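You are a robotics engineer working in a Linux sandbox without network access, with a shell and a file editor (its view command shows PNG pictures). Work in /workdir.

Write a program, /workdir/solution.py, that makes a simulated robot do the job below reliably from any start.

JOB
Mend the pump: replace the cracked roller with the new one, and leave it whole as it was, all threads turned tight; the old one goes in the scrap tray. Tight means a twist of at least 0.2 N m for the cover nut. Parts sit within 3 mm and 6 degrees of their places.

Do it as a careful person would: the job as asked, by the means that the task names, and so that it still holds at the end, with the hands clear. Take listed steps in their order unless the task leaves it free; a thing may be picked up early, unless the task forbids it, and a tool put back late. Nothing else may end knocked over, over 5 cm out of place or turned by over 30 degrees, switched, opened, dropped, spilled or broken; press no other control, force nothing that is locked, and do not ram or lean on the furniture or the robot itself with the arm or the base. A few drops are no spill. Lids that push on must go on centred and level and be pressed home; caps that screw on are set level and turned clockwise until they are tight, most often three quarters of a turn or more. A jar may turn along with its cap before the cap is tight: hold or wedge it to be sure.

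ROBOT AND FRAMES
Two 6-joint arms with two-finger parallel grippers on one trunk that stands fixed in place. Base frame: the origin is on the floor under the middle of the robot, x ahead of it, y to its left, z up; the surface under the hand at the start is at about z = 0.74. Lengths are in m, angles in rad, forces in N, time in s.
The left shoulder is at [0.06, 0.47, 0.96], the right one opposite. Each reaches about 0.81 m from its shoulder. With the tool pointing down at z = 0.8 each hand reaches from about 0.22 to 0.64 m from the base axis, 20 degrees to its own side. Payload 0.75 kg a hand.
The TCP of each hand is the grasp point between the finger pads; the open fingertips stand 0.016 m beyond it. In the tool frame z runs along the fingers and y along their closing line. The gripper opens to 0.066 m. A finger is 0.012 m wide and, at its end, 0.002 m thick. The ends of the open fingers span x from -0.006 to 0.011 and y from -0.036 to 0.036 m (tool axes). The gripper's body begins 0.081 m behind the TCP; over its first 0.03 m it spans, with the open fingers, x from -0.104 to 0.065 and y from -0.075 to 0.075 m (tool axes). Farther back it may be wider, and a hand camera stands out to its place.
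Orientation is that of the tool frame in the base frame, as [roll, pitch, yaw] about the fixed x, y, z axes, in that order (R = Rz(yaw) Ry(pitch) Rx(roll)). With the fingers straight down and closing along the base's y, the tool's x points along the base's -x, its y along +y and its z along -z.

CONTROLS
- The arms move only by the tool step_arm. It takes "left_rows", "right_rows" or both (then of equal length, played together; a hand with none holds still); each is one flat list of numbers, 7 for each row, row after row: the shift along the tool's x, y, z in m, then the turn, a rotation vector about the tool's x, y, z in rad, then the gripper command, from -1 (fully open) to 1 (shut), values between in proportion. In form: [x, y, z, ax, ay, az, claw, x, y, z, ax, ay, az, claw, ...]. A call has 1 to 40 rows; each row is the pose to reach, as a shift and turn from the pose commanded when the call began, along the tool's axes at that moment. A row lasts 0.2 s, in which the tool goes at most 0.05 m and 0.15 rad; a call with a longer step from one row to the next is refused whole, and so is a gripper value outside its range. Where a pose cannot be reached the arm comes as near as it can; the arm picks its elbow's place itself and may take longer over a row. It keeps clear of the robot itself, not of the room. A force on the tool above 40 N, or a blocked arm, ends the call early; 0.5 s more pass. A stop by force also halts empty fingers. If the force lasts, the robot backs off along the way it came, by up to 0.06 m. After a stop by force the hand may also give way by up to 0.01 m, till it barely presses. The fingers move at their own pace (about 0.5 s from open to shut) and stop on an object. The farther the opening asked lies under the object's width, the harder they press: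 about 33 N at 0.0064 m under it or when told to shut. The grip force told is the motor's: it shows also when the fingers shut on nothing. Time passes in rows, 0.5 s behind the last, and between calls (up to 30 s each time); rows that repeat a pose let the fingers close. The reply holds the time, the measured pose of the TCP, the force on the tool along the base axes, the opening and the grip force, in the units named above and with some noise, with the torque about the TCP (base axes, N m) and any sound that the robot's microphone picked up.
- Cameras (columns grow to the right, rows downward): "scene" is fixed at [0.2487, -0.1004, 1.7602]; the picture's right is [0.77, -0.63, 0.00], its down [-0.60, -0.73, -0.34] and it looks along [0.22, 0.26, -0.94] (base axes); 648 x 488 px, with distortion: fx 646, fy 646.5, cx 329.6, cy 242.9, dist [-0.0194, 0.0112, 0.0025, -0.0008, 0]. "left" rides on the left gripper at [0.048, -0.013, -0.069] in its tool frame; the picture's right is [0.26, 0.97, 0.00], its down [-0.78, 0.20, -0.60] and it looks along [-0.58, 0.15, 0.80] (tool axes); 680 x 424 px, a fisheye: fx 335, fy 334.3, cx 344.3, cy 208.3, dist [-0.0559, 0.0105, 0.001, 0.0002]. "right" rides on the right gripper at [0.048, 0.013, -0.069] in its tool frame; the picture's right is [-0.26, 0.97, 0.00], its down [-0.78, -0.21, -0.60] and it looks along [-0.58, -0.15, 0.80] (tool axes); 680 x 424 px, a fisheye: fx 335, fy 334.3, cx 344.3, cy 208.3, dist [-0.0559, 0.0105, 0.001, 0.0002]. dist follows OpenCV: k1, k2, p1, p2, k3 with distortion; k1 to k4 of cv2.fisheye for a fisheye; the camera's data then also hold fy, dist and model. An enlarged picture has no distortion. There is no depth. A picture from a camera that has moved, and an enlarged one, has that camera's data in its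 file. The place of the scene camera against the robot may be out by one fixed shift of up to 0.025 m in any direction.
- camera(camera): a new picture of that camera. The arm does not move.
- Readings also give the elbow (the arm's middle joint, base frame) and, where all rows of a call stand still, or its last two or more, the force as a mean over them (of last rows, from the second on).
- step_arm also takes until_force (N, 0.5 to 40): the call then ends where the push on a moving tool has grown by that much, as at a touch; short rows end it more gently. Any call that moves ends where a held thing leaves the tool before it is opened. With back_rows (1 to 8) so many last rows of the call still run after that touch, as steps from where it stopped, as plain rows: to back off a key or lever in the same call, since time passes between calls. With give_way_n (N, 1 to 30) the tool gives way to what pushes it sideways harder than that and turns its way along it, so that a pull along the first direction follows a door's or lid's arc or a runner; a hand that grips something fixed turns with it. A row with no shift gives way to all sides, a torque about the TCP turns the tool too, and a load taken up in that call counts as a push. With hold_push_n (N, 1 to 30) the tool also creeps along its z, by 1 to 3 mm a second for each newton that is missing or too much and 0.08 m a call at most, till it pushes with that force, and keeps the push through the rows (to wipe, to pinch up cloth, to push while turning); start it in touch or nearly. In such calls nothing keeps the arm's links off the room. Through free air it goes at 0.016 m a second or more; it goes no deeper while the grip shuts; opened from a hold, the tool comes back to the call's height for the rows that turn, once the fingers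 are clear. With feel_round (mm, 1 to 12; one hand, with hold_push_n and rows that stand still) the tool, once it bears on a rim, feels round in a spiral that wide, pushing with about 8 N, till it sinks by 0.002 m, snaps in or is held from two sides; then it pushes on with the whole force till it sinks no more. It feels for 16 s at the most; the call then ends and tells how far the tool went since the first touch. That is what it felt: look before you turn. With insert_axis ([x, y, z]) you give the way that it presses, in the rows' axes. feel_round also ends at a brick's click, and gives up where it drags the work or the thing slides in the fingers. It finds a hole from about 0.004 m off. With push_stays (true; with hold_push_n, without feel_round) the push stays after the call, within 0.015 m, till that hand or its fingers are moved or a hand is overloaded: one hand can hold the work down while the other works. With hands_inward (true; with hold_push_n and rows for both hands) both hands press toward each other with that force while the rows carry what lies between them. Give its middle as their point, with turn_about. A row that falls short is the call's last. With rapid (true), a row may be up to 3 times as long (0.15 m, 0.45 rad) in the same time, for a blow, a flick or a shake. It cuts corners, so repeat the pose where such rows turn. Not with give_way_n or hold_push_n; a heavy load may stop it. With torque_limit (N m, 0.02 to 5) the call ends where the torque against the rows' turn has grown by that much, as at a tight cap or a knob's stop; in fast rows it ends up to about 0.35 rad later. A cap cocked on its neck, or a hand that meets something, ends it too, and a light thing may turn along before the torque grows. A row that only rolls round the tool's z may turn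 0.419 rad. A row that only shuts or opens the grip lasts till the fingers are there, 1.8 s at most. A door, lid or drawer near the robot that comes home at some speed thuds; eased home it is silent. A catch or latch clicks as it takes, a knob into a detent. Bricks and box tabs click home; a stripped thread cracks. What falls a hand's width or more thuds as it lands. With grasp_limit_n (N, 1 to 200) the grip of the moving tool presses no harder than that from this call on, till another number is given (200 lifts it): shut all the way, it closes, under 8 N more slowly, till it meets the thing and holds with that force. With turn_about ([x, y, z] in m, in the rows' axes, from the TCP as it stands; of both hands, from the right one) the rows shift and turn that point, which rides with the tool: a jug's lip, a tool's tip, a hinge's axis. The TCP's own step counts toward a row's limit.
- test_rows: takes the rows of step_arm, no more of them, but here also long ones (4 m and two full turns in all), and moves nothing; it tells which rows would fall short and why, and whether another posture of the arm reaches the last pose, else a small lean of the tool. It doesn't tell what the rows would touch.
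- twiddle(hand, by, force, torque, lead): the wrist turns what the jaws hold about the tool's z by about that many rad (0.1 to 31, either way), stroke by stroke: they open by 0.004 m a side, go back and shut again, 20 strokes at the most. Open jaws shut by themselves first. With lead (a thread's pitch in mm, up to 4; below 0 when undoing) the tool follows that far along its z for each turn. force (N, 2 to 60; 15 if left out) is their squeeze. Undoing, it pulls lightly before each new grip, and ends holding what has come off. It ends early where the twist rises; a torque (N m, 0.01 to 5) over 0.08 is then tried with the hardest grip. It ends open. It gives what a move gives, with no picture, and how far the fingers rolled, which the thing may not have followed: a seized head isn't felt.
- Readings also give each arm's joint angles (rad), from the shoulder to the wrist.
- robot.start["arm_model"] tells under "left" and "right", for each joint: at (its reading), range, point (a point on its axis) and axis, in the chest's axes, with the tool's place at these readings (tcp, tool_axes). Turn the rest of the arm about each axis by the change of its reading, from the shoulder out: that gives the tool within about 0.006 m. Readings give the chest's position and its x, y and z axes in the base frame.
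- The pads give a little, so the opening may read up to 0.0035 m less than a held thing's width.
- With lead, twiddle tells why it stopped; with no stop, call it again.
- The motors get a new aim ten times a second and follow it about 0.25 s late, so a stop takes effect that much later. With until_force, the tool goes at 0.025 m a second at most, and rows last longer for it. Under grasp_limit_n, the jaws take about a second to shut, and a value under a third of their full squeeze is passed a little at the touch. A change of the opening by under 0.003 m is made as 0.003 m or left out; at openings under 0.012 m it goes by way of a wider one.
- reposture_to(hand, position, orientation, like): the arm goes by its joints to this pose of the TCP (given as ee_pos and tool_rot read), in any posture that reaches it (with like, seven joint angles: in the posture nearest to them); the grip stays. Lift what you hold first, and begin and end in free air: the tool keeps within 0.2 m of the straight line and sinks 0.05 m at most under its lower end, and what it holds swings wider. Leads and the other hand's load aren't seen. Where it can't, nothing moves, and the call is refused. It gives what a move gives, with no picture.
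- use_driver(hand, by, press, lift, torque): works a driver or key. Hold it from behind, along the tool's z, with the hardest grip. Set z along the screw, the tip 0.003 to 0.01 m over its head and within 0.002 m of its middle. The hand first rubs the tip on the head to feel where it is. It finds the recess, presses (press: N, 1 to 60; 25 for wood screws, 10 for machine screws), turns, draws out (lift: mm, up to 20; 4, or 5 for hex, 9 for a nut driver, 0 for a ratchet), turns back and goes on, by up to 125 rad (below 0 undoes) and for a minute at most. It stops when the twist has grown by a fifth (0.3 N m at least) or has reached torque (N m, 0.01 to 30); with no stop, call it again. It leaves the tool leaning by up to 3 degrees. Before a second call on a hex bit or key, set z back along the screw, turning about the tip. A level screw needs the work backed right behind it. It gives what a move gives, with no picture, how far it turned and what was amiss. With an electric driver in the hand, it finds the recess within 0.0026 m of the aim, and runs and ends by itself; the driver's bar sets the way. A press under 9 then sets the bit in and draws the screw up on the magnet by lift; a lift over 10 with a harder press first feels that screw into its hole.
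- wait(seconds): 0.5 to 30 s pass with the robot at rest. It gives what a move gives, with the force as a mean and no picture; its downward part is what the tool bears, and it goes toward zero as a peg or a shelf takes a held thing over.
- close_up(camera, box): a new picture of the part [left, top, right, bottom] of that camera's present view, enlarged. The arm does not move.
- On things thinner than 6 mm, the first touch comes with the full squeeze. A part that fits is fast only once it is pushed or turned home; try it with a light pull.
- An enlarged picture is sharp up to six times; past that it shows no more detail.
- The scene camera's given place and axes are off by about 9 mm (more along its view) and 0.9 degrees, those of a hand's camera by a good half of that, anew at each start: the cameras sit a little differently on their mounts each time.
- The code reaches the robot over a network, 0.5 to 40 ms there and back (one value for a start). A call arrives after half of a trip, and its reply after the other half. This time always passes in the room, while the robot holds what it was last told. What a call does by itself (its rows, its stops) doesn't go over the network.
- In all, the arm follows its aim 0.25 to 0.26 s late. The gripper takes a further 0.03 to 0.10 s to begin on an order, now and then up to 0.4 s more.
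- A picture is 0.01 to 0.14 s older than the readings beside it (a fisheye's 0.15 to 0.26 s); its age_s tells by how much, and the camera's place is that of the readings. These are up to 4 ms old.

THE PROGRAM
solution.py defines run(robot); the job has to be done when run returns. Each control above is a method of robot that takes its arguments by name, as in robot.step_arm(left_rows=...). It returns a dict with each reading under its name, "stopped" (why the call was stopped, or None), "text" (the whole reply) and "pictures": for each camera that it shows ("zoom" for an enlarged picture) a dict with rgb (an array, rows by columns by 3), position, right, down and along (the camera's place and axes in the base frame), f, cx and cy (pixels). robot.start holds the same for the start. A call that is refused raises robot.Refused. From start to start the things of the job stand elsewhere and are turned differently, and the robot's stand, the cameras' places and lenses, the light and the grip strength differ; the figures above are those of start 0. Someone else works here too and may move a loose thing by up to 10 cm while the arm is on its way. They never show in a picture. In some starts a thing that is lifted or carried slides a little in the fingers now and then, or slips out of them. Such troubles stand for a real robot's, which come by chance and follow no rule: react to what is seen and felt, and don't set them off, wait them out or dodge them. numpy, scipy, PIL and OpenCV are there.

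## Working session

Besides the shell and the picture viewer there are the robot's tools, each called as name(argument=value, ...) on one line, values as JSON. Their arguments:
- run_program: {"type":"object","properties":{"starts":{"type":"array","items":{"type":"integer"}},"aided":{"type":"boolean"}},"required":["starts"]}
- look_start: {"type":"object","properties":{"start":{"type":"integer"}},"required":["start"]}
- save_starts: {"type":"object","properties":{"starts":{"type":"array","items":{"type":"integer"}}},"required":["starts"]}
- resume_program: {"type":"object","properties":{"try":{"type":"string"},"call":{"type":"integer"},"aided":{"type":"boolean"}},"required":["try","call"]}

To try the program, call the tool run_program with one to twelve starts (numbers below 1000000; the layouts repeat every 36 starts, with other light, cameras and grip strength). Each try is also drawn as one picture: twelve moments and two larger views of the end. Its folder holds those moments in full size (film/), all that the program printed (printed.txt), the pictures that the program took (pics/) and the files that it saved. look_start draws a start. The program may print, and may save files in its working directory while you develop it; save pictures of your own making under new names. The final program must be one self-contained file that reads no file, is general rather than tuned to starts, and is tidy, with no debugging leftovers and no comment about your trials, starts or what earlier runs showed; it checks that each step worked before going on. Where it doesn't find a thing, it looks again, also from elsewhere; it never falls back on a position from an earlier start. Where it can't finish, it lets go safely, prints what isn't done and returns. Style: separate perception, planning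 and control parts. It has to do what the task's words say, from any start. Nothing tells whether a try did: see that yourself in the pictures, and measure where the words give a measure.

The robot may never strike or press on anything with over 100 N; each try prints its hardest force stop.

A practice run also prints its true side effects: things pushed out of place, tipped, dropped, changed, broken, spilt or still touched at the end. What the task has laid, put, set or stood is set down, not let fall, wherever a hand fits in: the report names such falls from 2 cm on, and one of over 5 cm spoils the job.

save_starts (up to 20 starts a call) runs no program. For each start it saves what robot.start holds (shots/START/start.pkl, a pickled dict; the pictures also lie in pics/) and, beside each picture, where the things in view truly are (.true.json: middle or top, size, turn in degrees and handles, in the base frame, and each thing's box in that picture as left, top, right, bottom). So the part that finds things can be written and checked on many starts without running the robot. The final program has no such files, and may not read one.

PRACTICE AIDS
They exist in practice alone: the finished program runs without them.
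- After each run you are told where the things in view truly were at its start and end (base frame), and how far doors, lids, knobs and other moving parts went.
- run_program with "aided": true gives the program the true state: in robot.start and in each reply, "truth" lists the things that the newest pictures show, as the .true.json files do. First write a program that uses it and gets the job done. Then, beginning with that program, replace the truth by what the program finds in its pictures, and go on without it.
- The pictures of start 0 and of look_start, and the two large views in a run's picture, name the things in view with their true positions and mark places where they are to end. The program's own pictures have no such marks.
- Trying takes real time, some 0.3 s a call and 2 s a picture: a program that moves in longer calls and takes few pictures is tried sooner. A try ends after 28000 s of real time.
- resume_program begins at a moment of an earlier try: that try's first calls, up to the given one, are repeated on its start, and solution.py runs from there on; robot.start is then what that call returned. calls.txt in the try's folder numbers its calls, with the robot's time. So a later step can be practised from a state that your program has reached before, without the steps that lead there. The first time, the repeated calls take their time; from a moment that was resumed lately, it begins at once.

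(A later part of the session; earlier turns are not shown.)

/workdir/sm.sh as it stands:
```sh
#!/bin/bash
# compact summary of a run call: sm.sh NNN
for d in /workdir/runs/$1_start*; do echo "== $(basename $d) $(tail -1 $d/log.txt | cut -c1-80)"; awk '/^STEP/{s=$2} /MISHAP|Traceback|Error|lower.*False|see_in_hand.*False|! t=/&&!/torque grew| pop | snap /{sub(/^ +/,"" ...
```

run_program(starts=[216,217,218,221,235,250,244,240,241,233,224,251])

```text
start 216: the program ran to its end; ended at 1247 s after 676 calls; force stops 0; side effects: none; picture: runs/047_start216/film.png
truly, at the start (base frame, m): pump drive middle [0.398, 0.117, 0.821], turned -95.0 degrees; roller middle [0.555, 0.234, 0.765], turned 161.0 degrees; roller middle [0.409, 0.094, 0.847], turned -95.0 degrees; roller plate middle [0.398, 0.117, 0.872], turned -95.0 degrees; pump cover middle [0.398, 0.117, 0.884], turned -95.0 degrees; shaft cap middle [0.398, 0.117, 0.891], turned -95.0 degrees; cover nut middle [0.406, 0.198, 0.858], turned -95.0 degrees; cover nut middle [0.391, 0.035, 0.858], turned -95.0 degrees; cracked roller middle [0.373, 0.119, 0.847], turned -95.0 degrees; scrap top [0.528, -0.071, 0.754], turned -92.0 degrees; blue kit board middle [0.435, 0.162, 0.745], turned -92.0 degrees; sample label middle [0.536, -0.235, 0.815], turned -90.0 degrees; scrap tray middle [0.528, -0.071, 0.763], turned -92.0 degrees
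truly, at the end (base frame, m): pump drive middle [0.396, 0.116, 0.821], turned -95.0 degrees; roller middle [0.372, 0.118, 0.847], turned -178.0 degrees; roller middle [0.407, 0.093, 0.847], turned -95.0 degrees; roller middle [0.411, 0.137, 0.847], turned -95.0 degrees; roller plate middle [0.397, 0.116, 0.872], turned -96.0 degrees; pump cover middle [0.397, 0.116, 0.884], turned -95.0 degrees; shaft cap middle [0.396, 0.116, 0.891], turned -104.0 degrees; cover nut middle [0.404, 0.198, 0.858], turned 117.0 degrees; cover nut middle [0.389, 0.035, 0.858], turned 163.0 degrees; cracked roller middle [0.522, -0.083, 0.769], turned 130.0 degrees; scrap top [0.528, -0.071, 0.754], turned -92.0 degrees; brown mailer left front ear middle [0.318, -0.405, 0.741], turned to -0.0 degrees (shut 90.0, open 0.0); brown mailer left wall top middle [0.415, -0.365, 0.741], turned to 0.0 degrees (shut 90.0, open 0.0); brown mailer left inner wall middle [0.415, -0.331, 0.741], turned to 0.0 degrees (shut 90.0, open 0.0); brown mailer left outer wall middle [0.415, -0.4, 0.741], turned to 0.0 degrees (shut 90.0, open 0.0); sample label middle [0.536, -0.235, 0.815], turned -90.0 degrees
truly, parts that move: brown mailer left front ear turns from 90 (shut) to 0 (open) degrees: -0 at the start, -0 to -0 on the way, -0 at the end; brown mailer left wall top turns from 90 (shut) to 0 (open) degrees: 0 at the start, 0 to 0 on the way, 0 at the end; brown mailer left inner wall turns from 90 (shut) to 0 (open) degrees: 0 at the start, 0 to 0 on the way, 0 at the end; brown mailer left outer wall turns from 90 (shut) to 0 (open) degrees: 0 at the start, 0 to 0 on the way, 0 at the end; brown mailer left back ear turns from 90 (shut) to 0 (open) degrees: 0 at the start, 0 to 0 on the way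, 0 at the end; brown mailer front wall turns from 90 (shut) to 0 (open) degrees: 0 at the start, 0 to 0 on the way, 0 at the end
The pump is mended and closed, and the cracked roller is in the scrap tray.

start 217: the program ran to its end; ended at 1158 s after 600 calls; force stops 0; side effects: none; picture: runs/047_start217/film.png
truly, at the start (base frame, m): pump drive middle [0.405, 0.22, 0.821], turned -95.0 degrees; roller middle [0.448, 0.361, 0.765], turned 138.0 degrees; roller middle [0.416, 0.197, 0.847], turned -95.0 degrees; roller plate middle [0.405, 0.22, 0.872], turned -95.0 degrees; pump cover middle [0.405, 0.22, 0.884], turned -95.0 degrees; shaft cap middle [0.405, 0.22, 0.891], turned -95.0 degrees; cover nut middle [0.412, 0.302, 0.858], turned -95.0 degrees; cover nut middle [0.398, 0.138, 0.858], turned -95.0 degrees; cracked roller middle [0.38, 0.222, 0.847], turned -95.0 degrees; scrap top [0.485, -0.024, 0.754], turned -101.0 degrees; sample label middle [0.486, -0.185, 0.815], turned -90.0 degrees; scrap tray middle [0.485, -0.024, 0.763], turned -101.0 degrees; label feeder middle [0.521, -0.185, 0.777], turned -90.0 degrees; brown mailer left inner wall middle [0.365, -0.281, 0.741], turned to 0.0 degrees (shut 90.0, open 0.0); blue kit board middle [0.428, 0.221, 0.745], turned -101.0 degrees; brown mailer left wall top middle [0.365, -0.315, 0.741], turned to 0.0 degrees (shut 90.0, open 0.0)
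truly, at the end (base frame, m): pump drive middle [0.403, 0.22, 0.821], turned -95.0 degrees; roller middle [0.379, 0.222, 0.847], turned -140.0 degrees; roller middle [0.417, 0.24, 0.847], turned -95.0 degrees; roller plate middle [0.403, 0.22, 0.872], turned -96.0 degrees; pump cover middle [0.403, 0.22, 0.884], turned -96.0 degrees; shaft cap middle [0.403, 0.22, 0.891], turned -87.0 degrees; cover nut middle [0.411, 0.301, 0.858], turned 55.0 degrees; cover nut middle [0.395, 0.138, 0.858], turned 158.0 degrees; cracked roller middle [0.481, -0.01, 0.769], turned -141.0 degrees; scrap top [0.485, -0.024, 0.754], turned -101.0 degrees; brown mailer left front ear middle [0.268, -0.355, 0.741], turned to -0.0 degrees (shut 90.0, open 0.0); brown mailer left outer wall middle [0.365, -0.35, 0.741], turned to 0.0 degrees (shut 90.0, open 0.0); brown mailer left wall top middle [0.365, -0.315, 0.741], turned to 0.0 degrees (shut 90.0, open 0.0); brown mailer left inner wall middle [0.365, -0.281, 0.741], turned to 0.0 degrees (shut 90.0, open 0.0); brown mailer front wall middle [0.267, -0.49, 0.741], turned to 0.0 degrees (shut 90.0, open 0.0); sample label middle [0.486, -0.185, 0.815], turned -90.0 degrees
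truly, parts that move: brown mailer left inner wall turns from 90 (shut) to 0 (open) degrees: 0 at the start, 0 to 0 on the way, 0 at the end; brown mailer left wall top turns from 90 (shut) to 0 (open) degrees: 0 at the start, 0 to 0 on the way, 0 at the end; brown mailer left front ear turns from 90 (shut) to 0 (open) degrees: -0 at the start, -0 to -0 on the way, -0 at the end; brown mailer left outer wall turns from 90 (shut) to 0 (open) degrees: 0 at the start, 0 to 0 on the way, 0 at the end; brown mailer front wall turns from 90 (shut) to 0 (open) degrees: 0 at the start, 0 to 0 on the way, 0 at the end
The pump is mended and closed, and the cracked roller is in the scrap tray.

start 218: the program ran to its end; ended at 1202 s after 656 calls; force stops 0; side effects: none; picture: runs/047_start218/film.png
truly, at the start (base frame, m): pump drive middle [0.445, 0.219, 0.821], turned -100.0 degrees; roller middle [0.292, 0.298, 0.765], turned 85.0 degrees; roller middle [0.454, 0.195, 0.847], turned -100.0 degrees; roller plate middle [0.445, 0.219, 0.872], turned -100.0 degrees; pump cover middle [0.445, 0.219, 0.884], turned -100.0 degrees; shaft cap middle [0.445, 0.219, 0.891], turned -100.0 degrees; cover nut middle [0.459, 0.299, 0.858], turned -100.0 degrees; cover nut middle [0.432, 0.138, 0.858], turned -100.0 degrees; cracked roller middle [0.421, 0.223, 0.847], turned -100.0 degrees; scrap top [0.489, -0.024, 0.754], turned -87.0 degrees; brown mailer back wall middle [0.413, -0.49, 0.741], turned to -0.0 degrees (shut 90.0, open 0.0); brown mailer middle [0.315, -0.49, 0.741], turned -90.0 degrees; brown mailer lid middle [0.509, -0.49, 0.741], turned to -0.0 degrees (shut 90.0, open 0.0); brown mailer left back ear middle [0.412, -0.355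, 0.741], turned to 0.0 degrees (shut 90.0, open 0.0); brown mailer left outer wall middle [0.315, -0.35, 0.741], turned to 0.0 degrees (shut 90.0, open 0.0); brown mailer left lid wing middle [0.511, -0.369, 0.741], turned to 0.0 degrees (shut 90.0, open 0.0)
truly, at the end (base frame, m): pump drive middle [0.442, 0.219, 0.821], turned -100.0 degrees; roller middle [0.417, 0.223, 0.847], turned 112.0 degrees; roller middle [0.45, 0.195, 0.847], turned -100.0 degrees; roller middle [0.458, 0.238, 0.847], turned -100.0 degrees; roller plate middle [0.441, 0.219, 0.872], turned 139.0 degrees; pump cover middle [0.441, 0.218, 0.884], turned -100.0 degrees; shaft cap middle [0.442, 0.219, 0.891], turned -102.0 degrees; cover nut middle [0.456, 0.299, 0.858], turned 46.0 degrees; cover nut middle [0.427, 0.138, 0.858], turned 64.0 degrees; cracked roller middle [0.483, -0.015, 0.769], turned -146.0 degrees; scrap top [0.489, -0.024, 0.754], turned -87.0 degrees; sample label middle [0.436, -0.185, 0.815], turned -90.0 degrees; brown mailer left outer wall middle [0.315, -0.35, 0.741], turned to 0.0 degrees (shut 90.0, open 0.0); brown mailer left wall top middle [0.315, -0.315, 0.741], turned to 0.0 degrees (shut 90.0, open 0.0); brown mailer left inner wall middle [0.315, -0.281, 0.741], turned to 0.0 degrees (shut 90.0, open 0.0); brown mailer left front ear middle [0.218, -0.355, 0.741], turned to -0.0 degrees (shut 90.0, open 0.0)
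truly, parts that move: brown mailer back wall turns from 90 (shut) to 0 (open) degrees: -0 at the start, -0 to -0 on the way, -0 at the end; brown mailer lid turns from 90 (shut) to 0 (open) degrees: -0 at the start, -0 to -0 on the way, -0 at the end; brown mailer left back ear turns from 90 (shut) to 0 (open) degrees: 0 at the start, 0 to 0 on the way, 0 at the end; brown mailer left outer wall turns from 90 (shut) to 0 (open) degrees: 0 at the start, 0 to 0 on the way, 0 at the end; brown mailer left lid wing turns from 90 (shut) to 0 (open) degrees: 0 at the start, 0 to 0 on the way, 0 at the end; brown mailer left wall top turns from 90 (shut) to 0 (open) degrees: 0 at the start, 0 to 0 on the way, 0 at the end; brown mailer left inner wall turns from 90 (shut) to 0 (open) degrees: 0 at the start, 0 to 0 on the way, 0 at the end; brown mailer left front ear turns from 90 (shut) to 0 (open) degrees: -0 at the start, -0 to -0 on the way, -0 at the end
The pump is mended and closed, and the cracked roller is in the scrap tray.

start 221: the program ran to its end; ended at 1188 s after 657 calls; force stops 0; side effects: none; picture: runs/047_start221/film.png
truly, at the start (base frame, m): pump drive middle [0.37, 0.146, 0.821], turned -83.0 degrees; roller middle [0.306, 0.347, 0.765], turned -92.0 degrees; roller middle [0.385, 0.126, 0.847], turned -83.0 degrees; roller middle [0.38, 0.169, 0.847], turned -83.0 degrees; roller plate middle [0.37, 0.146, 0.872], turned -83.0 degrees; pump cover middle [0.37, 0.146, 0.884], turned -83.0 degrees; shaft cap middle [0.37, 0.146, 0.891], turned -83.0 degrees; cover nut middle [0.36, 0.227, 0.858], turned -83.0 degrees; cover nut middle [0.38, 0.065, 0.858], turned -83.0 degrees; cracked roller middle [0.345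, 0.143, 0.847], turned -83.0 degrees; scrap top [0.516, -0.037, 0.754], turned -80.0 degrees; sample label middle [0.436, -0.235, 0.815], turned -90.0 degrees; blue kit board middle [0.378, 0.172, 0.745], turned -80.0 degrees; label feeder middle [0.471, -0.235, 0.777], turned -90.0 degrees; scrap tray middle [0.516, -0.037, 0.763], turned -80.0 degrees; brown mailer left inner wall middle [0.315, -0.331, 0.741], turned to 0.0 degrees (shut 90.0, open 0.0)
truly, at the end (base frame, m): pump drive middle [0.368, 0.145, 0.821], turned -83.0 degrees; roller middle [0.344, 0.142, 0.847], turned -64.0 degrees; roller middle [0.383, 0.125, 0.847], turned -83.0 degrees; roller middle [0.378, 0.168, 0.847], turned -83.0 degrees; roller plate middle [0.368, 0.145, 0.872], turned -84.0 degrees; pump cover middle [0.369, 0.144, 0.884], turned -83.0 degrees; shaft cap middle [0.368, 0.145, 0.891], turned -74.0 degrees; cover nut middle [0.358, 0.226, 0.858], turned -107.0 degrees; cover nut middle [0.378, 0.064, 0.858], turned -170.0 degrees; cracked roller middle [0.523, -0.046, 0.769], turned -139.0 degrees; scrap top [0.516, -0.038, 0.754], turned -80.0 degrees; sample label middle [0.436, -0.235, 0.815], turned -90.0 degrees; brown mailer left wall top middle [0.315, -0.365, 0.741], turned to 0.0 degrees (shut 90.0, open 0.0); brown mailer left inner wall middle [0.315, -0.331, 0.741], turned to 0.0 degrees (shut 90.0, open 0.0); brown mailer left outer wall middle [0.315, -0.4, 0.741], turned to 0.0 degrees (shut 90.0, open 0.0); brown mailer left front ear middle [0.218, -0.405, 0.741], turned to -0.0 degrees (shut 90.0, open 0.0)
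truly, parts that move: brown mailer left inner wall turns from 90 (shut) to 0 (open) degrees: 0 at the start, 0 to 0 on the way, 0 at the end; brown mailer left wall top turns from 90 (shut) to 0 (open) degrees: 0 at the start, 0 to 0 on the way, 0 at the end; brown mailer left outer wall turns from 90 (shut) to 0 (open) degrees: 0 at the start, 0 to 0 on the way, 0 at the end; brown mailer left front ear turns from 90 (shut) to 0 (open) degrees: -0 at the start, -0 to -0 on the way, -0 at the end
The pump is mended and closed, and the cracked roller is in the scrap tray.

start 235: the program ran to its end; ended at 1059 s after 422 calls; force stops 0; side effects: none; picture: runs/047_start235/film.png
truly, at the start (base frame, m): pump drive middle [0.364, 0.185, 0.821], turned -85.0 degrees; roller middle [0.566, 0.093, 0.765], turned 53.0 degrees; roller middle [0.378, 0.165, 0.847], turned -85.0 degrees; roller plate middle [0.364, 0.185, 0.872], turned -85.0 degrees; pump cover middle [0.364, 0.185, 0.884], turned -85.0 degrees; shaft cap middle [0.364, 0.185, 0.891], turned -85.0 degrees; cover nut middle [0.357, 0.267, 0.858], turned -85.0 degrees; cover nut middle [0.37, 0.104, 0.858], turned -85.0 degrees; cracked roller middle [0.339, 0.183, 0.847], turned -85.0 degrees; scrap top [0.519, 0.023, 0.754], turned -180.0 degrees; brown mailer middle [0.415, -0.54, 0.741], turned -90.0 degrees; brown mailer left outer wall middle [0.415, -0.4, 0.741], turned to 0.0 degrees (shut 90.0, open 0.0); brown mailer left front ear middle [0.318, -0.405, 0.741], turned to -0.0 degrees (shut 90.0, open 0.0); brown mailer front wall middle [0.317, -0.54, 0.741], turned to 0.0 degrees (shut 90.0, open 0.0); brown mailer left wall top middle [0.415, -0.365, 0.741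], turned to 0.0 degrees (shut 90.0, open 0.0); brown mailer left back ear middle [0.512, -0.405, 0.741], turned to 0.0 degrees (shut 90.0, open 0.0)
truly, at the end (base frame, m): pump drive middle [0.362, 0.185, 0.821], turned -86.0 degrees; roller middle [0.566, 0.092, 0.765], turned 53.0 degrees; roller middle [0.376, 0.164, 0.847], turned -86.0 degrees; roller middle [0.373, 0.207, 0.847], turned -86.0 degrees; roller plate middle [0.368, 0.363, 0.765], turned 81.0 degrees; pump cover middle [0.519, 0.227, 0.789], turned -109.0 degrees; shaft cap middle [0.457, 0.326, 0.758], turned 162.0 degrees; cover nut middle [0.402, 0.344, 0.758], turned -74.0 degrees; cover nut middle [0.322, 0.343, 0.758], turned -150.0 degrees; cracked roller middle [0.337, 0.183, 0.847], turned -86.0 degrees; scrap top [0.519, 0.023, 0.754], turned -180.0 degrees; brown mailer left front ear middle [0.318, -0.405, 0.741], turned to -0.0 degrees (shut 90.0, open 0.0); brown mailer left wall top middle [0.415, -0.365, 0.741], turned to 0.0 degrees (shut 90.0, open 0.0); brown mailer left inner wall middle [0.415, -0.331, 0.741], turned to 0.0 degrees (shut 90.0, open 0.0); brown mailer left outer wall middle [0.415, -0.4, 0.741], turned to 0.0 degrees (shut 90.0, open 0.0); sample label middle [0.536, -0.235, 0.815], turned -90.0 degrees
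truly, parts that move: brown mailer left outer wall turns from 90 (shut) to 0 (open) degrees: 0 at the start, 0 to 0 on the way, 0 at the end; brown mailer left front ear turns from 90 (shut) to 0 (open) degrees: -0 at the start, -0 to -0 on the way, -0 at the end; brown mailer front wall turns from 90 (shut) to 0 (open) degrees: 0 at the start, 0 to 0 on the way, 0 at the end; brown mailer left wall top turns from 90 (shut) to 0 (open) degrees: 0 at the start, 0 to 0 on the way, 0 at the end; brown mailer left back ear turns from 90 (shut) to 0 (open) degrees: 0 at the start, 0 to 0 on the way, 0 at the end; brown mailer left inner wall turns from 90 (shut) to 0 (open) degrees: 0 at the start, 0 to 0 on the way, 0 at the end
Could not take off the roller plate: the roller plate does not show in its place. Not done: take off the roller plate; take out the cracked roller; fit the new roller; fit the roller plate; fit the shaft cap; fit the cover; put on the left cover nut; screw on the right cover nut; leave the pump near its place; tighten the left cover nut; put the cracked roller in the scrap tray.

start 250: the program ran to its end; ended at 1152 s after 632 calls; force stops 0; side effects: none; picture: runs/047_start250/film.png
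truly, at the start (base frame, m): pump drive middle [0.359, 0.118, 0.821], turned -76.0 degrees; roller middle [0.506, 0.119, 0.765], turned -100.0 degrees; roller middle [0.376, 0.1, 0.847], turned -76.0 degrees; roller middle [0.366, 0.142, 0.847], turned -76.0 degrees; roller plate middle [0.359, 0.118, 0.872], turned -76.0 degrees; pump cover middle [0.359, 0.118, 0.884], turned -76.0 degrees; shaft cap middle [0.359, 0.118, 0.891], turned -76.0 degrees; cover nut middle [0.34, 0.197, 0.858], turned -76.0 degrees; cover nut middle [0.378, 0.038, 0.858], turned -76.0 degrees; cracked roller middle [0.335, 0.112, 0.847], turned -76.0 degrees; scrap top [0.521, -0.064, 0.754], turned -90.0 degrees; blue kit board middle [0.421, 0.166, 0.745], turned -90.0 degrees; scrap tray middle [0.521, -0.064, 0.763], turned -90.0 degrees; sample label middle [0.536, -0.235, 0.815], turned -90.0 degrees; brown mailer left inner wall middle [0.415, -0.331, 0.741], turned to 0.0 degrees (shut 90.0, open 0.0)
truly, at the end (base frame, m): pump drive middle [0.358, 0.117, 0.821], turned -77.0 degrees; roller middle [0.334, 0.111, 0.847], turned -50.0 degrees; roller middle [0.374, 0.098, 0.847], turned -77.0 degrees; roller middle [0.365, 0.141, 0.847], turned -77.0 degrees; roller plate middle [0.358, 0.116, 0.872], turned -77.0 degrees; pump cover middle [0.358, 0.117, 0.884], turned -77.0 degrees; shaft cap middle [0.358, 0.117, 0.891], turned -77.0 degrees; cover nut middle [0.339, 0.196, 0.858], turned 106.0 degrees; cover nut middle [0.376, 0.037, 0.858], turned 107.0 degrees; cracked roller middle [0.53, -0.055, 0.769], turned -138.0 degrees; scrap top [0.521, -0.064, 0.754], turned -90.0 degrees; brown mailer left front ear middle [0.318, -0.405, 0.741], turned to -0.0 degrees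 (shut 90.0, open 0.0); brown mailer left wall top middle [0.415, -0.365, 0.741], turned to 0.0 degrees (shut 90.0, open 0.0); brown mailer left inner wall middle [0.415, -0.331, 0.741], turned to 0.0 degrees (shut 90.0, open 0.0); brown mailer left outer wall middle [0.415, -0.4, 0.741], turned to 0.0 degrees (shut 90.0, open 0.0); sample label middle [0.536, -0.235, 0.815], turned -90.0 degrees
truly, parts that move: brown mailer left inner wall turns from 90 (shut) to 0 (open) degrees: 0 at the start, 0 to 0 on the way, 0 at the end; brown mailer left front ear turns from 90 (shut) to 0 (open) degrees: -0 at the start, -0 to -0 on the way, -0 at the end; brown mailer left wall top turns from 90 (shut) to 0 (open) degrees: 0 at the start, 0 to 0 on the way, 0 at the end; brown mailer left outer wall turns from 90 (shut) to 0 (open) degrees: 0 at the start, 0 to 0 on the way, 0 at the end
The pump is mended and closed, and the cracked roller is in the scrap tray.

start 244: the program ran to its end; ended at 1318 s after 786 calls; force stops 0; side effects: none; picture: runs/047_start244/film.png
truly, at the start (base frame, m): pump drive middle [0.503, 0.145, 0.821], turned -46.0 degrees; roller middle [0.494, 0.387, 0.765], turned -138.0 degrees; roller middle [0.497, 0.169, 0.847], turned -46.0 degrees; roller plate middle [0.503, 0.145, 0.872], turned -46.0 degrees; pump cover middle [0.503, 0.145, 0.884], turned -46.0 degrees; shaft cap middle [0.503, 0.145, 0.891], turned -46.0 degrees; cover nut middle [0.446, 0.204, 0.858], turned -46.0 degrees; cover nut middle [0.561, 0.086, 0.858], turned -46.0 degrees; cracked roller middle [0.485, 0.128, 0.847], turned -46.0 degrees; scrap top [0.605, -0.046, 0.754], turned -88.0 degrees; sample label middle [0.536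, -0.235, 0.815], turned -90.0 degrees; scrap tray middle [0.605, -0.046, 0.763], turned -88.0 degrees; blue kit board middle [0.497, 0.18, 0.745], turned -88.0 degrees
truly, at the end (base frame, m): pump drive middle [0.497, 0.163, 0.821], turned -39.0 degrees; roller middle [0.481, 0.144, 0.847], turned -76.0 degrees; roller middle [0.521, 0.16, 0.847], turned -39.0 degrees; roller middle [0.488, 0.187, 0.847], turned -39.0 degrees; roller plate middle [0.497, 0.164, 0.872], turned -39.0 degrees; pump cover middle [0.497, 0.163, 0.884], turned -39.0 degrees; shaft cap middle [0.497, 0.163, 0.891], turned -28.0 degrees; cover nut middle [0.433, 0.215, 0.858], turned 128.0 degrees; cover nut middle [0.56, 0.112, 0.858], turned 133.0 degrees; cracked roller middle [0.6, -0.026, 0.769], turned 72.0 degrees; scrap top [0.601, -0.048, 0.754], turned -87.0 degrees; brown mailer left front ear middle [0.318, -0.405, 0.741], turned to -0.0 degrees (shut 90.0, open 0.0); brown mailer left wall top middle [0.415, -0.365, 0.741], turned to 0.0 degrees (shut 90.0, open 0.0); brown mailer left inner wall middle [0.415, -0.331, 0.741], turned to 0.0 degrees (shut 90.0, open 0.0); brown mailer left outer wall middle [0.415, -0.4, 0.741], turned to 0.0 degrees (shut 90.0, open 0.0); sample label middle [0.536, -0.235, 0.815], turned -90.0 degrees
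truly, parts that move: brown mailer left front ear turns from 90 (shut) to 0 (open) degrees: -0 at the start, -0 to -0 on the way, -0 at the end; brown mailer left wall top turns from 90 (shut) to 0 (open) degrees: 0 at the start, 0 to 0 on the way, 0 at the end; brown mailer left inner wall turns from 90 (shut) to 0 (open) degrees: 0 at the start, 0 to 0 on the way, 0 at the end; brown mailer left outer wall turns from 90 (shut) to 0 (open) degrees: 0 at the start, 0 to 0 on the way, 0 at the end; brown mailer front wall turns from 90 (shut) to 0 (open) degrees: 0 at the start, 0 to 0 on the way, 0 at the end
The pump is mended and closed, and the cracked roller is in the scrap tray.

start 240: the program ran to its end; ended at 1155 s after 626 calls; force stops 0; side effects: none; picture: runs/047_start240/film.png
truly, at the start (base frame, m): pump drive middle [0.414, 0.143, 0.821], turned -93.0 degrees; roller middle [0.514, 0.138, 0.765], turned -13.0 degrees; roller middle [0.425, 0.121, 0.847], turned -93.0 degrees; roller middle [0.427, 0.164, 0.847], turned -93.0 degrees; roller plate middle [0.414, 0.143, 0.872], turned -93.0 degrees; pump cover middle [0.414, 0.143, 0.884], turned -93.0 degrees; shaft cap middle [0.414, 0.143, 0.891], turned -93.0 degrees; cover nut middle [0.418, 0.225, 0.858], turned -93.0 degrees; cover nut middle [0.409, 0.062, 0.858], turned -93.0 degrees; cracked roller middle [0.389, 0.145, 0.847], turned -93.0 degrees; scrap top [0.52, -0.049, 0.754], turned -92.0 degrees; blue kit board middle [0.427, 0.183, 0.745], turned -92.0 degrees; sample label middle [0.486, -0.235, 0.815], turned -90.0 degrees; scrap tray middle [0.52, -0.049, 0.763], turned -92.0 degrees; label feeder middle [0.521, -0.235, 0.777], turned -90.0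 degrees
truly, at the end (base frame, m): pump drive middle [0.412, 0.144, 0.821], turned -93.0 degrees; roller middle [0.387, 0.145, 0.847], turned -174.0 degrees; roller middle [0.423, 0.121, 0.847], turned -92.0 degrees; roller middle [0.425, 0.165, 0.847], turned -92.0 degrees; roller plate middle [0.412, 0.144, 0.872], turned -92.0 degrees; pump cover middle [0.412, 0.143, 0.884], turned -93.0 degrees; shaft cap middle [0.412, 0.144, 0.891], turned -86.0 degrees; cover nut middle [0.416, 0.226, 0.858], turned 33.0 degrees; cover nut middle [0.408, 0.062, 0.858], turned 74.0 degrees; cracked roller middle [0.518, -0.073, 0.769], turned -168.0 degrees; scrap top [0.52, -0.05, 0.754], turned -92.0 degrees; brown mailer left front ear middle [0.268, -0.405, 0.741], turned to -0.0 degrees (shut 90.0, open 0.0); brown mailer left wall top middle [0.365, -0.365, 0.741], turned to 0.0 degrees (shut 90.0, open 0.0); sample label middle [0.486, -0.235, 0.815], turned -90.0 degrees; brown mailer left inner wall middle [0.365, -0.331, 0.741], turned to 0.0 degrees (shut 90.0, open 0.0); brown mailer left outer wall middle [0.365, -0.4, 0.741], turned to 0.0 degrees (shut 90.0, open 0.0)
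truly, parts that move: brown mailer left front ear turns from 90 (shut) to 0 (open) degrees: -0 at the start, -0 to -0 on the way, -0 at the end; brown mailer left wall top turns from 90 (shut) to 0 (open) degrees: 0 at the start, 0 to 0 on the way, 0 at the end; brown mailer left inner wall turns from 90 (shut) to 0 (open) degrees: 0 at the start, 0 to 0 on the way, 0 at the end; brown mailer left outer wall turns from 90 (shut) to 0 (open) degrees: 0 at the start, 0 to 0 on the way, 0 at the end
The pump is mended and closed, and the cracked roller is in the scrap tray.

start 241: the program ran to its end; ended at 1123 s after 600 calls; force stops 0; side effects: none; picture: runs/047_start241/film.png
truly, at the start (base frame, m): pump drive middle [0.362, 0.18, 0.821], turned -86.0 degrees; roller middle [0.546, 0.308, 0.765], turned 141.0 degrees; roller middle [0.376, 0.159, 0.847], turned -86.0 degrees; roller middle [0.373, 0.202, 0.847], turned -86.0 degrees; roller plate middle [0.362, 0.18, 0.872], turned -86.0 degrees; pump cover middle [0.362, 0.18, 0.884], turned -86.0 degrees; shaft cap middle [0.362, 0.18, 0.891], turned -86.0 degrees; cover nut middle [0.356, 0.261, 0.858], turned -86.0 degrees; cover nut middle [0.367, 0.098, 0.858], turned -86.0 degrees; cracked roller middle [0.337, 0.178, 0.847], turned -86.0 degrees; scrap top [0.529, -0.044, 0.754], turned -90.0 degrees; blue kit board middle [0.429, 0.186, 0.745], turned -90.0 degrees; scrap tray middle [0.529, -0.044, 0.763], turned -90.0 degrees; sample label middle [0.536, -0.235, 0.815], turned -90.0 degrees; green lead middle [0.589, 0.545, 0.743]
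truly, at the end (base frame, m): pump drive middle [0.357, 0.179, 0.821], turned -87.0 degrees; roller middle [0.333, 0.178, 0.847], turned 163.0 degrees; roller middle [0.371, 0.158, 0.847], turned -87.0 degrees; roller middle [0.368, 0.202, 0.847], turned -87.0 degrees; roller plate middle [0.357, 0.179, 0.872], turned -87.0 degrees; pump cover middle [0.357, 0.178, 0.884], turned -87.0 degrees; shaft cap middle [0.357, 0.179, 0.891], turned -79.0 degrees; cover nut middle [0.353, 0.261, 0.858], turned 79.0 degrees; cover nut middle [0.362, 0.097, 0.858], turned 86.0 degrees; cracked roller middle [0.528, -0.039, 0.769], turned -132.0 degrees; scrap top [0.529, -0.044, 0.754], turned -90.0 degrees; brown mailer left front ear middle [0.318, -0.405, 0.741], turned to -0.0 degrees (shut 90.0, open 0.0); brown mailer left wall top middle [0.415, -0.365, 0.741], turned to 0.0 degrees (shut 90.0, open 0.0); brown mailer left inner wall middle [0.415, -0.331, 0.741], turned to 0.0 degrees (shut 90.0, open 0.0); brown mailer left outer wall middle [0.415, -0.4, 0.741], turned to 0.0 degrees (shut 90.0, open 0.0); sample label middle [0.536, -0.235, 0.815], turned -90.0 degrees
truly, parts that move: brown mailer left front ear turns from 90 (shut) to 0 (open) degrees: -0 at the start, -0 to -0 on the way, -0 at the end; brown mailer left wall top turns from 90 (shut) to 0 (open) degrees: 0 at the start, 0 to 0 on the way, 0 at the end; brown mailer left inner wall turns from 90 (shut) to 0 (open) degrees: 0 at the start, 0 to 0 on the way, 0 at the end; brown mailer left outer wall turns from 90 (shut) to 0 (open) degrees: 0 at the start, 0 to 0 on the way, 0 at the end
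The pump is mended and closed, and the cracked roller is in the scrap tray.

start 233: the program ran to its end; ended at 1123 s after 600 calls; force stops 0; side effects: none; picture: runs/047_start233/film.png
truly, at the start (base frame, m): pump drive middle [0.433, 0.292, 0.821], turned -89.0 degrees; roller middle [0.414, 0.109, 0.765], turned 171.0 degrees; roller middle [0.446, 0.27, 0.847], turned -89.0 degrees; roller middle [0.445, 0.314, 0.847], turned -89.0 degrees; roller plate middle [0.433, 0.292, 0.872], turned -89.0 degrees; pump cover middle [0.433, 0.292, 0.884], turned -89.0 degrees; shaft cap middle [0.433, 0.292, 0.891], turned -89.0 degrees; cover nut middle [0.431, 0.374, 0.858], turned -89.0 degrees; cover nut middle [0.435, 0.21, 0.858], turned -89.0 degrees; cracked roller middle [0.408, 0.291, 0.847], turned -89.0 degrees; scrap top [0.48, -0.011, 0.754], turned -91.0 degrees; brown mailer middle [0.365, -0.49, 0.741], turned -90.0 degrees; brown mailer back wall middle [0.463, -0.49, 0.741], turned to -0.0 degrees (shut 90.0, open 0.0); brown mailer left outer wall middle [0.365, -0.35, 0.741], turned to 0.0 degrees (shut 90.0, open 0.0); brown mailer front wall middle [0.267, -0.49, 0.741], turned to 0.0 degrees (shut 90.0, open 0.0); brown mailer left back ear middle [0.462, -0.355, 0.741], turned to 0.0 degrees (shut 90.0, open 0.0)
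truly, at the end (base frame, m): pump drive middle [0.43, 0.292, 0.821], turned -88.0 degrees; roller middle [0.405, 0.291, 0.847], turned -142.0 degrees; roller middle [0.444, 0.271, 0.847], turned -88.0 degrees; roller middle [0.442, 0.314, 0.847], turned -88.0 degrees; roller plate middle [0.43, 0.292, 0.872], turned -88.0 degrees; pump cover middle [0.431, 0.292, 0.884], turned -88.0 degrees; shaft cap middle [0.43, 0.292, 0.891], turned -98.0 degrees; cover nut middle [0.427, 0.374, 0.858], turned -40.0 degrees; cover nut middle [0.433, 0.21, 0.858], turned 63.0 degrees; cracked roller middle [0.473, 0.003, 0.769], turned -139.0 degrees; scrap top [0.481, -0.011, 0.754], turned -91.0 degrees; brown mailer left front ear middle [0.268, -0.355, 0.741], turned to -0.0 degrees (shut 90.0, open 0.0); brown mailer left outer wall middle [0.365, -0.35, 0.741], turned to 0.0 degrees (shut 90.0, open 0.0); brown mailer left wall top middle [0.365, -0.315, 0.741], turned to 0.0 degrees (shut 90.0, open 0.0); brown mailer left inner wall middle [0.365, -0.281, 0.741], turned to 0.0 degrees (shut 90.0, open 0.0); sample label middle [0.486, -0.185, 0.815], turned -90.0 degrees
truly, parts that move: brown mailer back wall turns from 90 (shut) to 0 (open) degrees: -0 at the start, -0 to -0 on the way, -0 at the end; brown mailer left outer wall turns from 90 (shut) to 0 (open) degrees: 0 at the start, 0 to 0 on the way, 0 at the end; brown mailer front wall turns from 90 (shut) to 0 (open) degrees: 0 at the start, 0 to 0 on the way, 0 at the end; brown mailer left back ear turns from 90 (shut) to 0 (open) degrees: 0 at the start, 0 to 0 on the way, 0 at the end; brown mailer left front ear turns from 90 (shut) to 0 (open) degrees: -0 at the start, -0 to -0 on the way, -0 at the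 end; brown mailer left wall top turns from 90 (shut) to 0 (open) degrees: 0 at the start, 0 to 0 on the way, 0 at the end; brown mailer left inner wall turns from 90 (shut) to 0 (open) degrees: 0 at the start, 0 to 0 on the way, 0 at the end
The pump is mended and closed, and the cracked roller is in the scrap tray.

start 224: the program ran to its end; ended at 1360 s after 769 calls; force stops 0; side effects: none; picture: runs/047_start224/film.png
truly, at the start (base frame, m): pump drive middle [0.423, 0.076, 0.821], turned -64.0 degrees; roller middle [0.553, 0.237, 0.765], turned -175.0 degrees; roller middle [0.425, 0.101, 0.847], turned -64.0 degrees; roller plate middle [0.423, 0.076, 0.872], turned -64.0 degrees; pump cover middle [0.423, 0.076, 0.884], turned -64.0 degrees; shaft cap middle [0.423, 0.076, 0.891], turned -64.0 degrees; cover nut middle [0.387, 0.15, 0.858], turned -64.0 degrees; cover nut middle [0.458, 0.002, 0.858], turned -64.0 degrees; cracked roller middle [0.4, 0.065, 0.847], turned -64.0 degrees; scrap top [0.599, -0.097, 0.754], turned -85.0 degrees; blue kit board middle [0.48, 0.124, 0.745], turned -85.0 degrees; sample label middle [0.536, -0.285, 0.815], turned -90.0 degrees
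truly, at the end (base frame, m): pump drive middle [0.432, 0.099, 0.821], turned -58.0 degrees; roller middle [0.411, 0.086, 0.847], turned -118.0 degrees; roller middle [0.454, 0.087, 0.847], turned -59.0 degrees; roller middle [0.431, 0.124, 0.847], turned -59.0 degrees; roller plate middle [0.432, 0.099, 0.872], turned -59.0 degrees; pump cover middle [0.433, 0.098, 0.884], turned -58.0 degrees; shaft cap middle [0.432, 0.099, 0.891], turned -67.0 degrees; cover nut middle [0.389, 0.169, 0.858], turned 85.0 degrees; cover nut middle [0.475, 0.029, 0.858], turned -49.0 degrees; cracked roller middle [0.599, -0.109, 0.769], turned 116.0 degrees; scrap top [0.6, -0.097, 0.754], turned -85.0 degrees; brown mailer left front ear middle [0.318, -0.455, 0.741], turned to -0.0 degrees (shut 90.0, open 0.0); brown mailer left inner wall middle [0.415, -0.381, 0.741], turned to 0.0 degrees (shut 90.0, open 0.0); brown mailer left wall top middle [0.415, -0.415, 0.741], turned to 0.0 degrees (shut 90.0, open 0.0); sample label middle [0.536, -0.285, 0.815], turned -90.0 degrees; brown mailer left outer wall middle [0.415, -0.45, 0.741], turned to 0.0 degrees (shut 90.0, open 0.0)
truly, parts that move: brown mailer left front ear turns from 90 (shut) to 0 (open) degrees: -0 at the start, -0 to -0 on the way, -0 at the end; brown mailer left inner wall turns from 90 (shut) to 0 (open) degrees: 0 at the start, 0 to 0 on the way, 0 at the end; brown mailer left wall top turns from 90 (shut) to 0 (open) degrees: 0 at the start, 0 to 0 on the way, 0 at the end; brown mailer left outer wall turns from 90 (shut) to 0 (open) degrees: 0 at the start, 0 to 0 on the way, 0 at the end
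The pump is mended and closed, and the cracked roller is in the scrap tray.

start 251: the program ran to its end; ended at 1441 s after 842 calls; force stops 0; side effects: none; picture: runs/047_start251/film.png
truly, at the start (base frame, m): pump drive middle [0.429, 0.073, 0.821], turned -69.0 degrees; roller middle [0.574, 0.094, 0.765], turned -23.0 degrees; roller plate middle [0.429, 0.073, 0.872], turned -69.0 degrees; pump cover middle [0.429, 0.073, 0.884], turned -69.0 degrees; shaft cap middle [0.429, 0.073, 0.891], turned -69.0 degrees; cover nut middle [0.4, 0.15, 0.858], turned -69.0 degrees; cover nut middle [0.458, -0.004, 0.858], turned -69.0 degrees; cracked roller middle [0.405, 0.064, 0.847], turned -69.0 degrees; scrap top [0.543, -0.119, 0.754], turned -93.0 degrees; blue kit board middle [0.454, 0.116, 0.745], turned -93.0 degrees; sample label middle [0.536, -0.285, 0.815], turned -90.0 degrees; scrap tray middle [0.543, -0.119, 0.763], turned -93.0 degrees
truly, at the end (base frame, m): pump drive middle [0.426, 0.105, 0.821], turned -64.0 degrees; roller middle [0.404, 0.094, 0.847], turned 71.0 degrees; roller middle [0.447, 0.091, 0.847], turned -64.0 degrees; roller middle [0.428, 0.13, 0.847], turned -64.0 degrees; roller plate middle [0.426, 0.105, 0.872], turned -64.0 degrees; pump cover middle [0.427, 0.104, 0.884], turned -64.0 degrees; shaft cap middle [0.426, 0.105, 0.891], turned -86.0 degrees; cover nut middle [0.391, 0.179, 0.858], turned 80.0 degrees; cover nut middle [0.462, 0.031, 0.858], turned -147.0 degrees; cracked roller middle [0.544, -0.117, 0.769], turned -54.0 degrees; scrap top [0.543, -0.119, 0.754], turned -93.0 degrees; brown mailer left front ear middle [0.318, -0.455, 0.741], turned to -0.0 degrees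 (shut 90.0, open 0.0); brown mailer left inner wall middle [0.415, -0.381, 0.741], turned to 0.0 degrees (shut 90.0, open 0.0); brown mailer left wall top middle [0.415, -0.415, 0.741], turned to 0.0 degrees (shut 90.0, open 0.0); sample label middle [0.536, -0.285, 0.815], turned -90.0 degrees; brown mailer left outer wall middle [0.415, -0.45, 0.741], turned to 0.0 degrees (shut 90.0, open 0.0)
truly, parts that move: brown mailer left front ear turns from 90 (shut) to 0 (open) degrees: -0 at the start, -0 to -0 on the way, -0 at the end; brown mailer left inner wall turns from 90 (shut) to 0 (open) degrees: 0 at the start, 0 to 0 on the way, 0 at the end; brown mailer left wall top turns from 90 (shut) to 0 (open) degrees: 0 at the start, 0 to 0 on the way, 0 at the end; brown mailer left outer wall turns from 90 (shut) to 0 (open) degrees: 0 at the start, 0 to 0 on the way, 0 at the end
The pump is mended and closed, and the cracked roller is in the scrap tray.
```

```bash
cd /workdir; ./sm.sh 047 | cut -c1-200; n=$(grep -n "STEP 6" runs/047_start235/log.txt | head -1 | cut -d: -f1); sed -n "$n,+62p" runs/047_start235/log.txt | cut -c1-150
```

```text
== 047_start216 END t=1247
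  wring 0.3168 0.3527 0.3214
== 047_start217 END t=1158
  wring 0.3592 0.3138 0.3406
== 047_start218 END t=1202
  [9] L245 ! t=604.0 stopped in row 5 (left hand): the held thing left the tool None False w 0.0 F [-0.3 -0.5 -2.1]
  [9] L246 MISHAP Mishap('stopped in row 5 (left hand): the held thing left the tool') t=604
  wring 0.3268 0.3149 0.3234
== 047_start221 END t=1188
  [13] L387 = lower right cover nut . 0.1060 0.0060 -> False 
  wring 0.3224 0.3225
== 047_start224 END t=1360
  wring 0.3252 0.3207
== 047_start233 END t=1123
  wring 0.2916 0.3458 0.3285
== 047_start235 END t=1059
  [6] L188 ! t=518.5 stopped in row 6 (left hand): the held thing left the tool None False w 0.0 F [-0.3  0.3  0. ]
  [6] L189 MISHAP Mishap('stopped in row 6 (left hand): the held thing left the tool') t=518
  wring
== 047_start240 END t=1155
  [10] L306 = lower shaft cap . 0.1330 0.0120 -> False 
  [11] L345 = lower cover . 0.0950 0.0060 -> False 
  wring 0.3302 0.3318
== 047_start241 END t=1123
  wring 0.3625 0.3258
== 047_start244 END t=1318
  [9] L300 = lower roller plate . 0.1120 0.0060 -> False 
  [9] L316 = lower roller plate . 0.1120 0.0060 -> False 
  wring 0.3388 0.3234
== 047_start250 END t=1152
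  wring 0.3348 0.3395
== 047_start251 END t=1441
  [8] L254 MISHAP Mishap('the new roller is no longer where it was') t=690
  [8] L342 = lower new roller . 0.0820 0.0060 -> False 
  [9] L384 = lower roller plate . 0.1120 0.0060 -> False 
  [14] L562 ! t=1346.1 stopped in row 1 (left hand): the held thing left the tool None False w 0.0 F [-1.9  2.2 -0.4]
  wring 0.3462 0.3302
STEP 6 take off the roller plate t=493.7
> take_from_pump roller plate t=494
 # look 33 True 1 0.96/332 m304 d[-0.   0.4  0. ] [ 0.  -0.  -0.1]
 # look 34 True 1 0.93/270 m237 d[ 0.   0.1 -0. ] [ 0.  -0.   0.1]
 = hold roller plate -> None 
 > draw_off roller plate t=508
  v off [-0.5  0.2 -1.9] z 138.4 F [ 2.  -1.  -2.5] w 21.0
  v off [-0.3  0.5  0.1] z 143.5 F [ 1.2  0.  -3.6] w 21.0
  v off [ 0.6 -0.1  0.7] z 154.2 F [-0.4 -0.3 -3.3] w 21.0
  v off [-0.6 -0.1 -0.5] z 163.7 F [ 1.8  0.8 -2.8] w 21.0
  v off [ 0.5  1.2 -0.5] z 173.2 F [ 0.1 -0.2 -2.5] w 21.0
> park roller plate t=516
 = parking roller plate None -> [363.  405.  749.2] 
 > set_down roller plate [363.1 404.9 772.5] t=516
  ! t=518.5 stopped in row 6 (left hand): the held thing left the tool; the commanded pose is now the measured one None False w 0.0 F [-0.3  0.3  0. ]
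MISHAP Mishap('stopped in row 6 (left hand): the held thing left the tool; the commanded pose is now the measured one') t=518
> get_clear t=518
 > search t=521
  # look 35 True 1 0.96/408 m391 d[-0.2 -0.5 -0.3] [-0.   0.  -0.1]
> find roller plate t=524
 # look 36 True 1 0.97/469 m453 d[-0.1 -0.4 -0.3] [-0.  0. -0.]
  . fit roller plate PLATE 0.29/77 m-120 d[-8.5  8.5 -0.9] [-0.   0.   1.8]
  . fit roller plate PLATE 0.21/50 m-133 d[ -2.8 -10.5  -0.1] [-0.  -0.   1.4]
  . fit roller plate PLATE 0.17/16 m-76 d[-8.2 -8.8 -0.2] [ 0.   0.  -0.2]
 = see_on_bench roller plate? -> False cpu 4.3 
 # look 37 True 1 0.93/358 m326 d[-0.3 -0.2  0.2] [ 0.  -0.1 -0.1]
  . fit roller plate PLATE 0.74/172 m99 d[ 1.4  1.3 10.6] [-0.2  0.1  4.2]
  . fit roller plate PLATE 0.36/33 m-48 d[-6.  11.7 -0.4] [0.  0.  0.1]
  . fit roller plate PLATE 0.32/53 m-62 d[ -5.5 -17.7   0.4] [-0.   0.   2.4]
 = see_on_bench roller plate? -> True cpu 4.4 
 # look 38 True 1 0.94/257 m215 d[0.7 0.3 0.2] [-0.  -0.   0.2]
  . fit roller plate PLATE 0.33/83 m-84 d[ 1.5  5.  -0. ] [ 0.  -0.  29.1]
 = see_on_bench roller plate? -> False 
 # look 39 True 1 0.97/420 m408 d[-0.5  0.4 -0.1] [-0.   0.  -0.1]
  . fit roller plate PLATE 0.15/14 m-94 d[-20.   22.1  -0.3] [-0.  0.  0.]
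  . fit roller plate PLATE 0.25/51 m-97 d[  1.1 -11.    0. ] [ 0.   0.1 -9.9]
  . fit roller plate PLATE 0.23/61 m-135 d[-13.3   1.3   0.3] [0.  0.  4.7]
 = see_on_bench roller plate? -> False cpu 4.1 
 # look 40 True 1 0.93/365 m339 d[ 0.5 -0.3 -0.4] [ 0.  -0.   0.1]
  . fit roller plate PLATE 0.28/66 m-91 d[ 3.4  7.3 -0.1] [  0.   -0.  -11.5]
  . fit roller plate PLATE 0.19/33 m-107 d[-4.7 22.8 -0.1] [  0.   -0.  -18.7]
 = see_on_bench roller plate? -> False cpu 2.8 
 # look 41 True 1 0.95/311 m292 d[-0.7  1.1 -0.2] [ 0.  -0.1 -0.1]
  . fit roller plate PLATE 0.29/20 m-60 d[-22.3   3.7  -0.6] [ 0.1  0.  -0. ]
 = see_on_bench roller plate? -> False 
 # look 42 True 1 0.99/465 m459 d[ 0.2 -0.1 -0.2] [ 0.  -0.1 -0.1]
  . fit roller plate PLATE 0.35/47 m-97 d[-5.2  3.4 -0.5] [ 0.  -0.   2.2]
  . fit roller plate PLATE 0.21/28 m-97 d[ -5.3 -14.8  -0.6] [-0.  -0.1 11.8]
 = see_on_bench roller plate? -> False cpu 2.0 
 # look 43 True 1 0.96/511 m490 d[-0.4 -0.3 -0.2] [-0.   0.   0.1]
  . fit roller plate PLATE 0.24/57 m-126 d[-10.1  10.9   0.4] [-0.  -0.  26.4]
  . fit roller plate PLATE 0.25/52 m-111 d[  7.7 -17.4   0.1] [-0.  -0.  13.6]
  . fit roller plate PLATE 0.22/24 m-70 d[-7.5  4.9 -0.3] [-0.   0.   0.9]
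  . fit roller plate PLATE 0.13/11 m-88 d[-5.7 -7.3 -0.2] [-0.  0. -0.]
  . fit roller plate PLATE 0.11/19 m-187 d[-5.3 10.5  0.1] [-0. -0.  0.]
 = see_on_bench roller plate? -> False cpu 6.0 
 # look 44 True 1 0.92/466 m411 d[ 0.1 -0.5 -0.2] [-0.  -0.1  0.1]
  . fit roller plate PLATE 0.67/154 m68 d[-0.1  1.5 10.2] [-0.4  0.2 -2.9]
  . fit roller plate PLATE 0.36/34 m-53 d[-4.1 11.4 -0.3] [ 0.  0. -0.]
  . fit roller plate PLATE 0.35/56 m-63 d[-12.4 -19.8   0.5] [-0.   0.  -0.2]
 = see_on_bench roller plate? -> False cpu 3.0 
 # look 45 True 1 0.97/490 m476 d[0.1 0.7 0.1] [-0.   0.  -0.2]
  . fit roller plate PLATE 0.22/53 m-156 d[-7.1  2.  -0. ] [ 0.   0.  -7.3]
```

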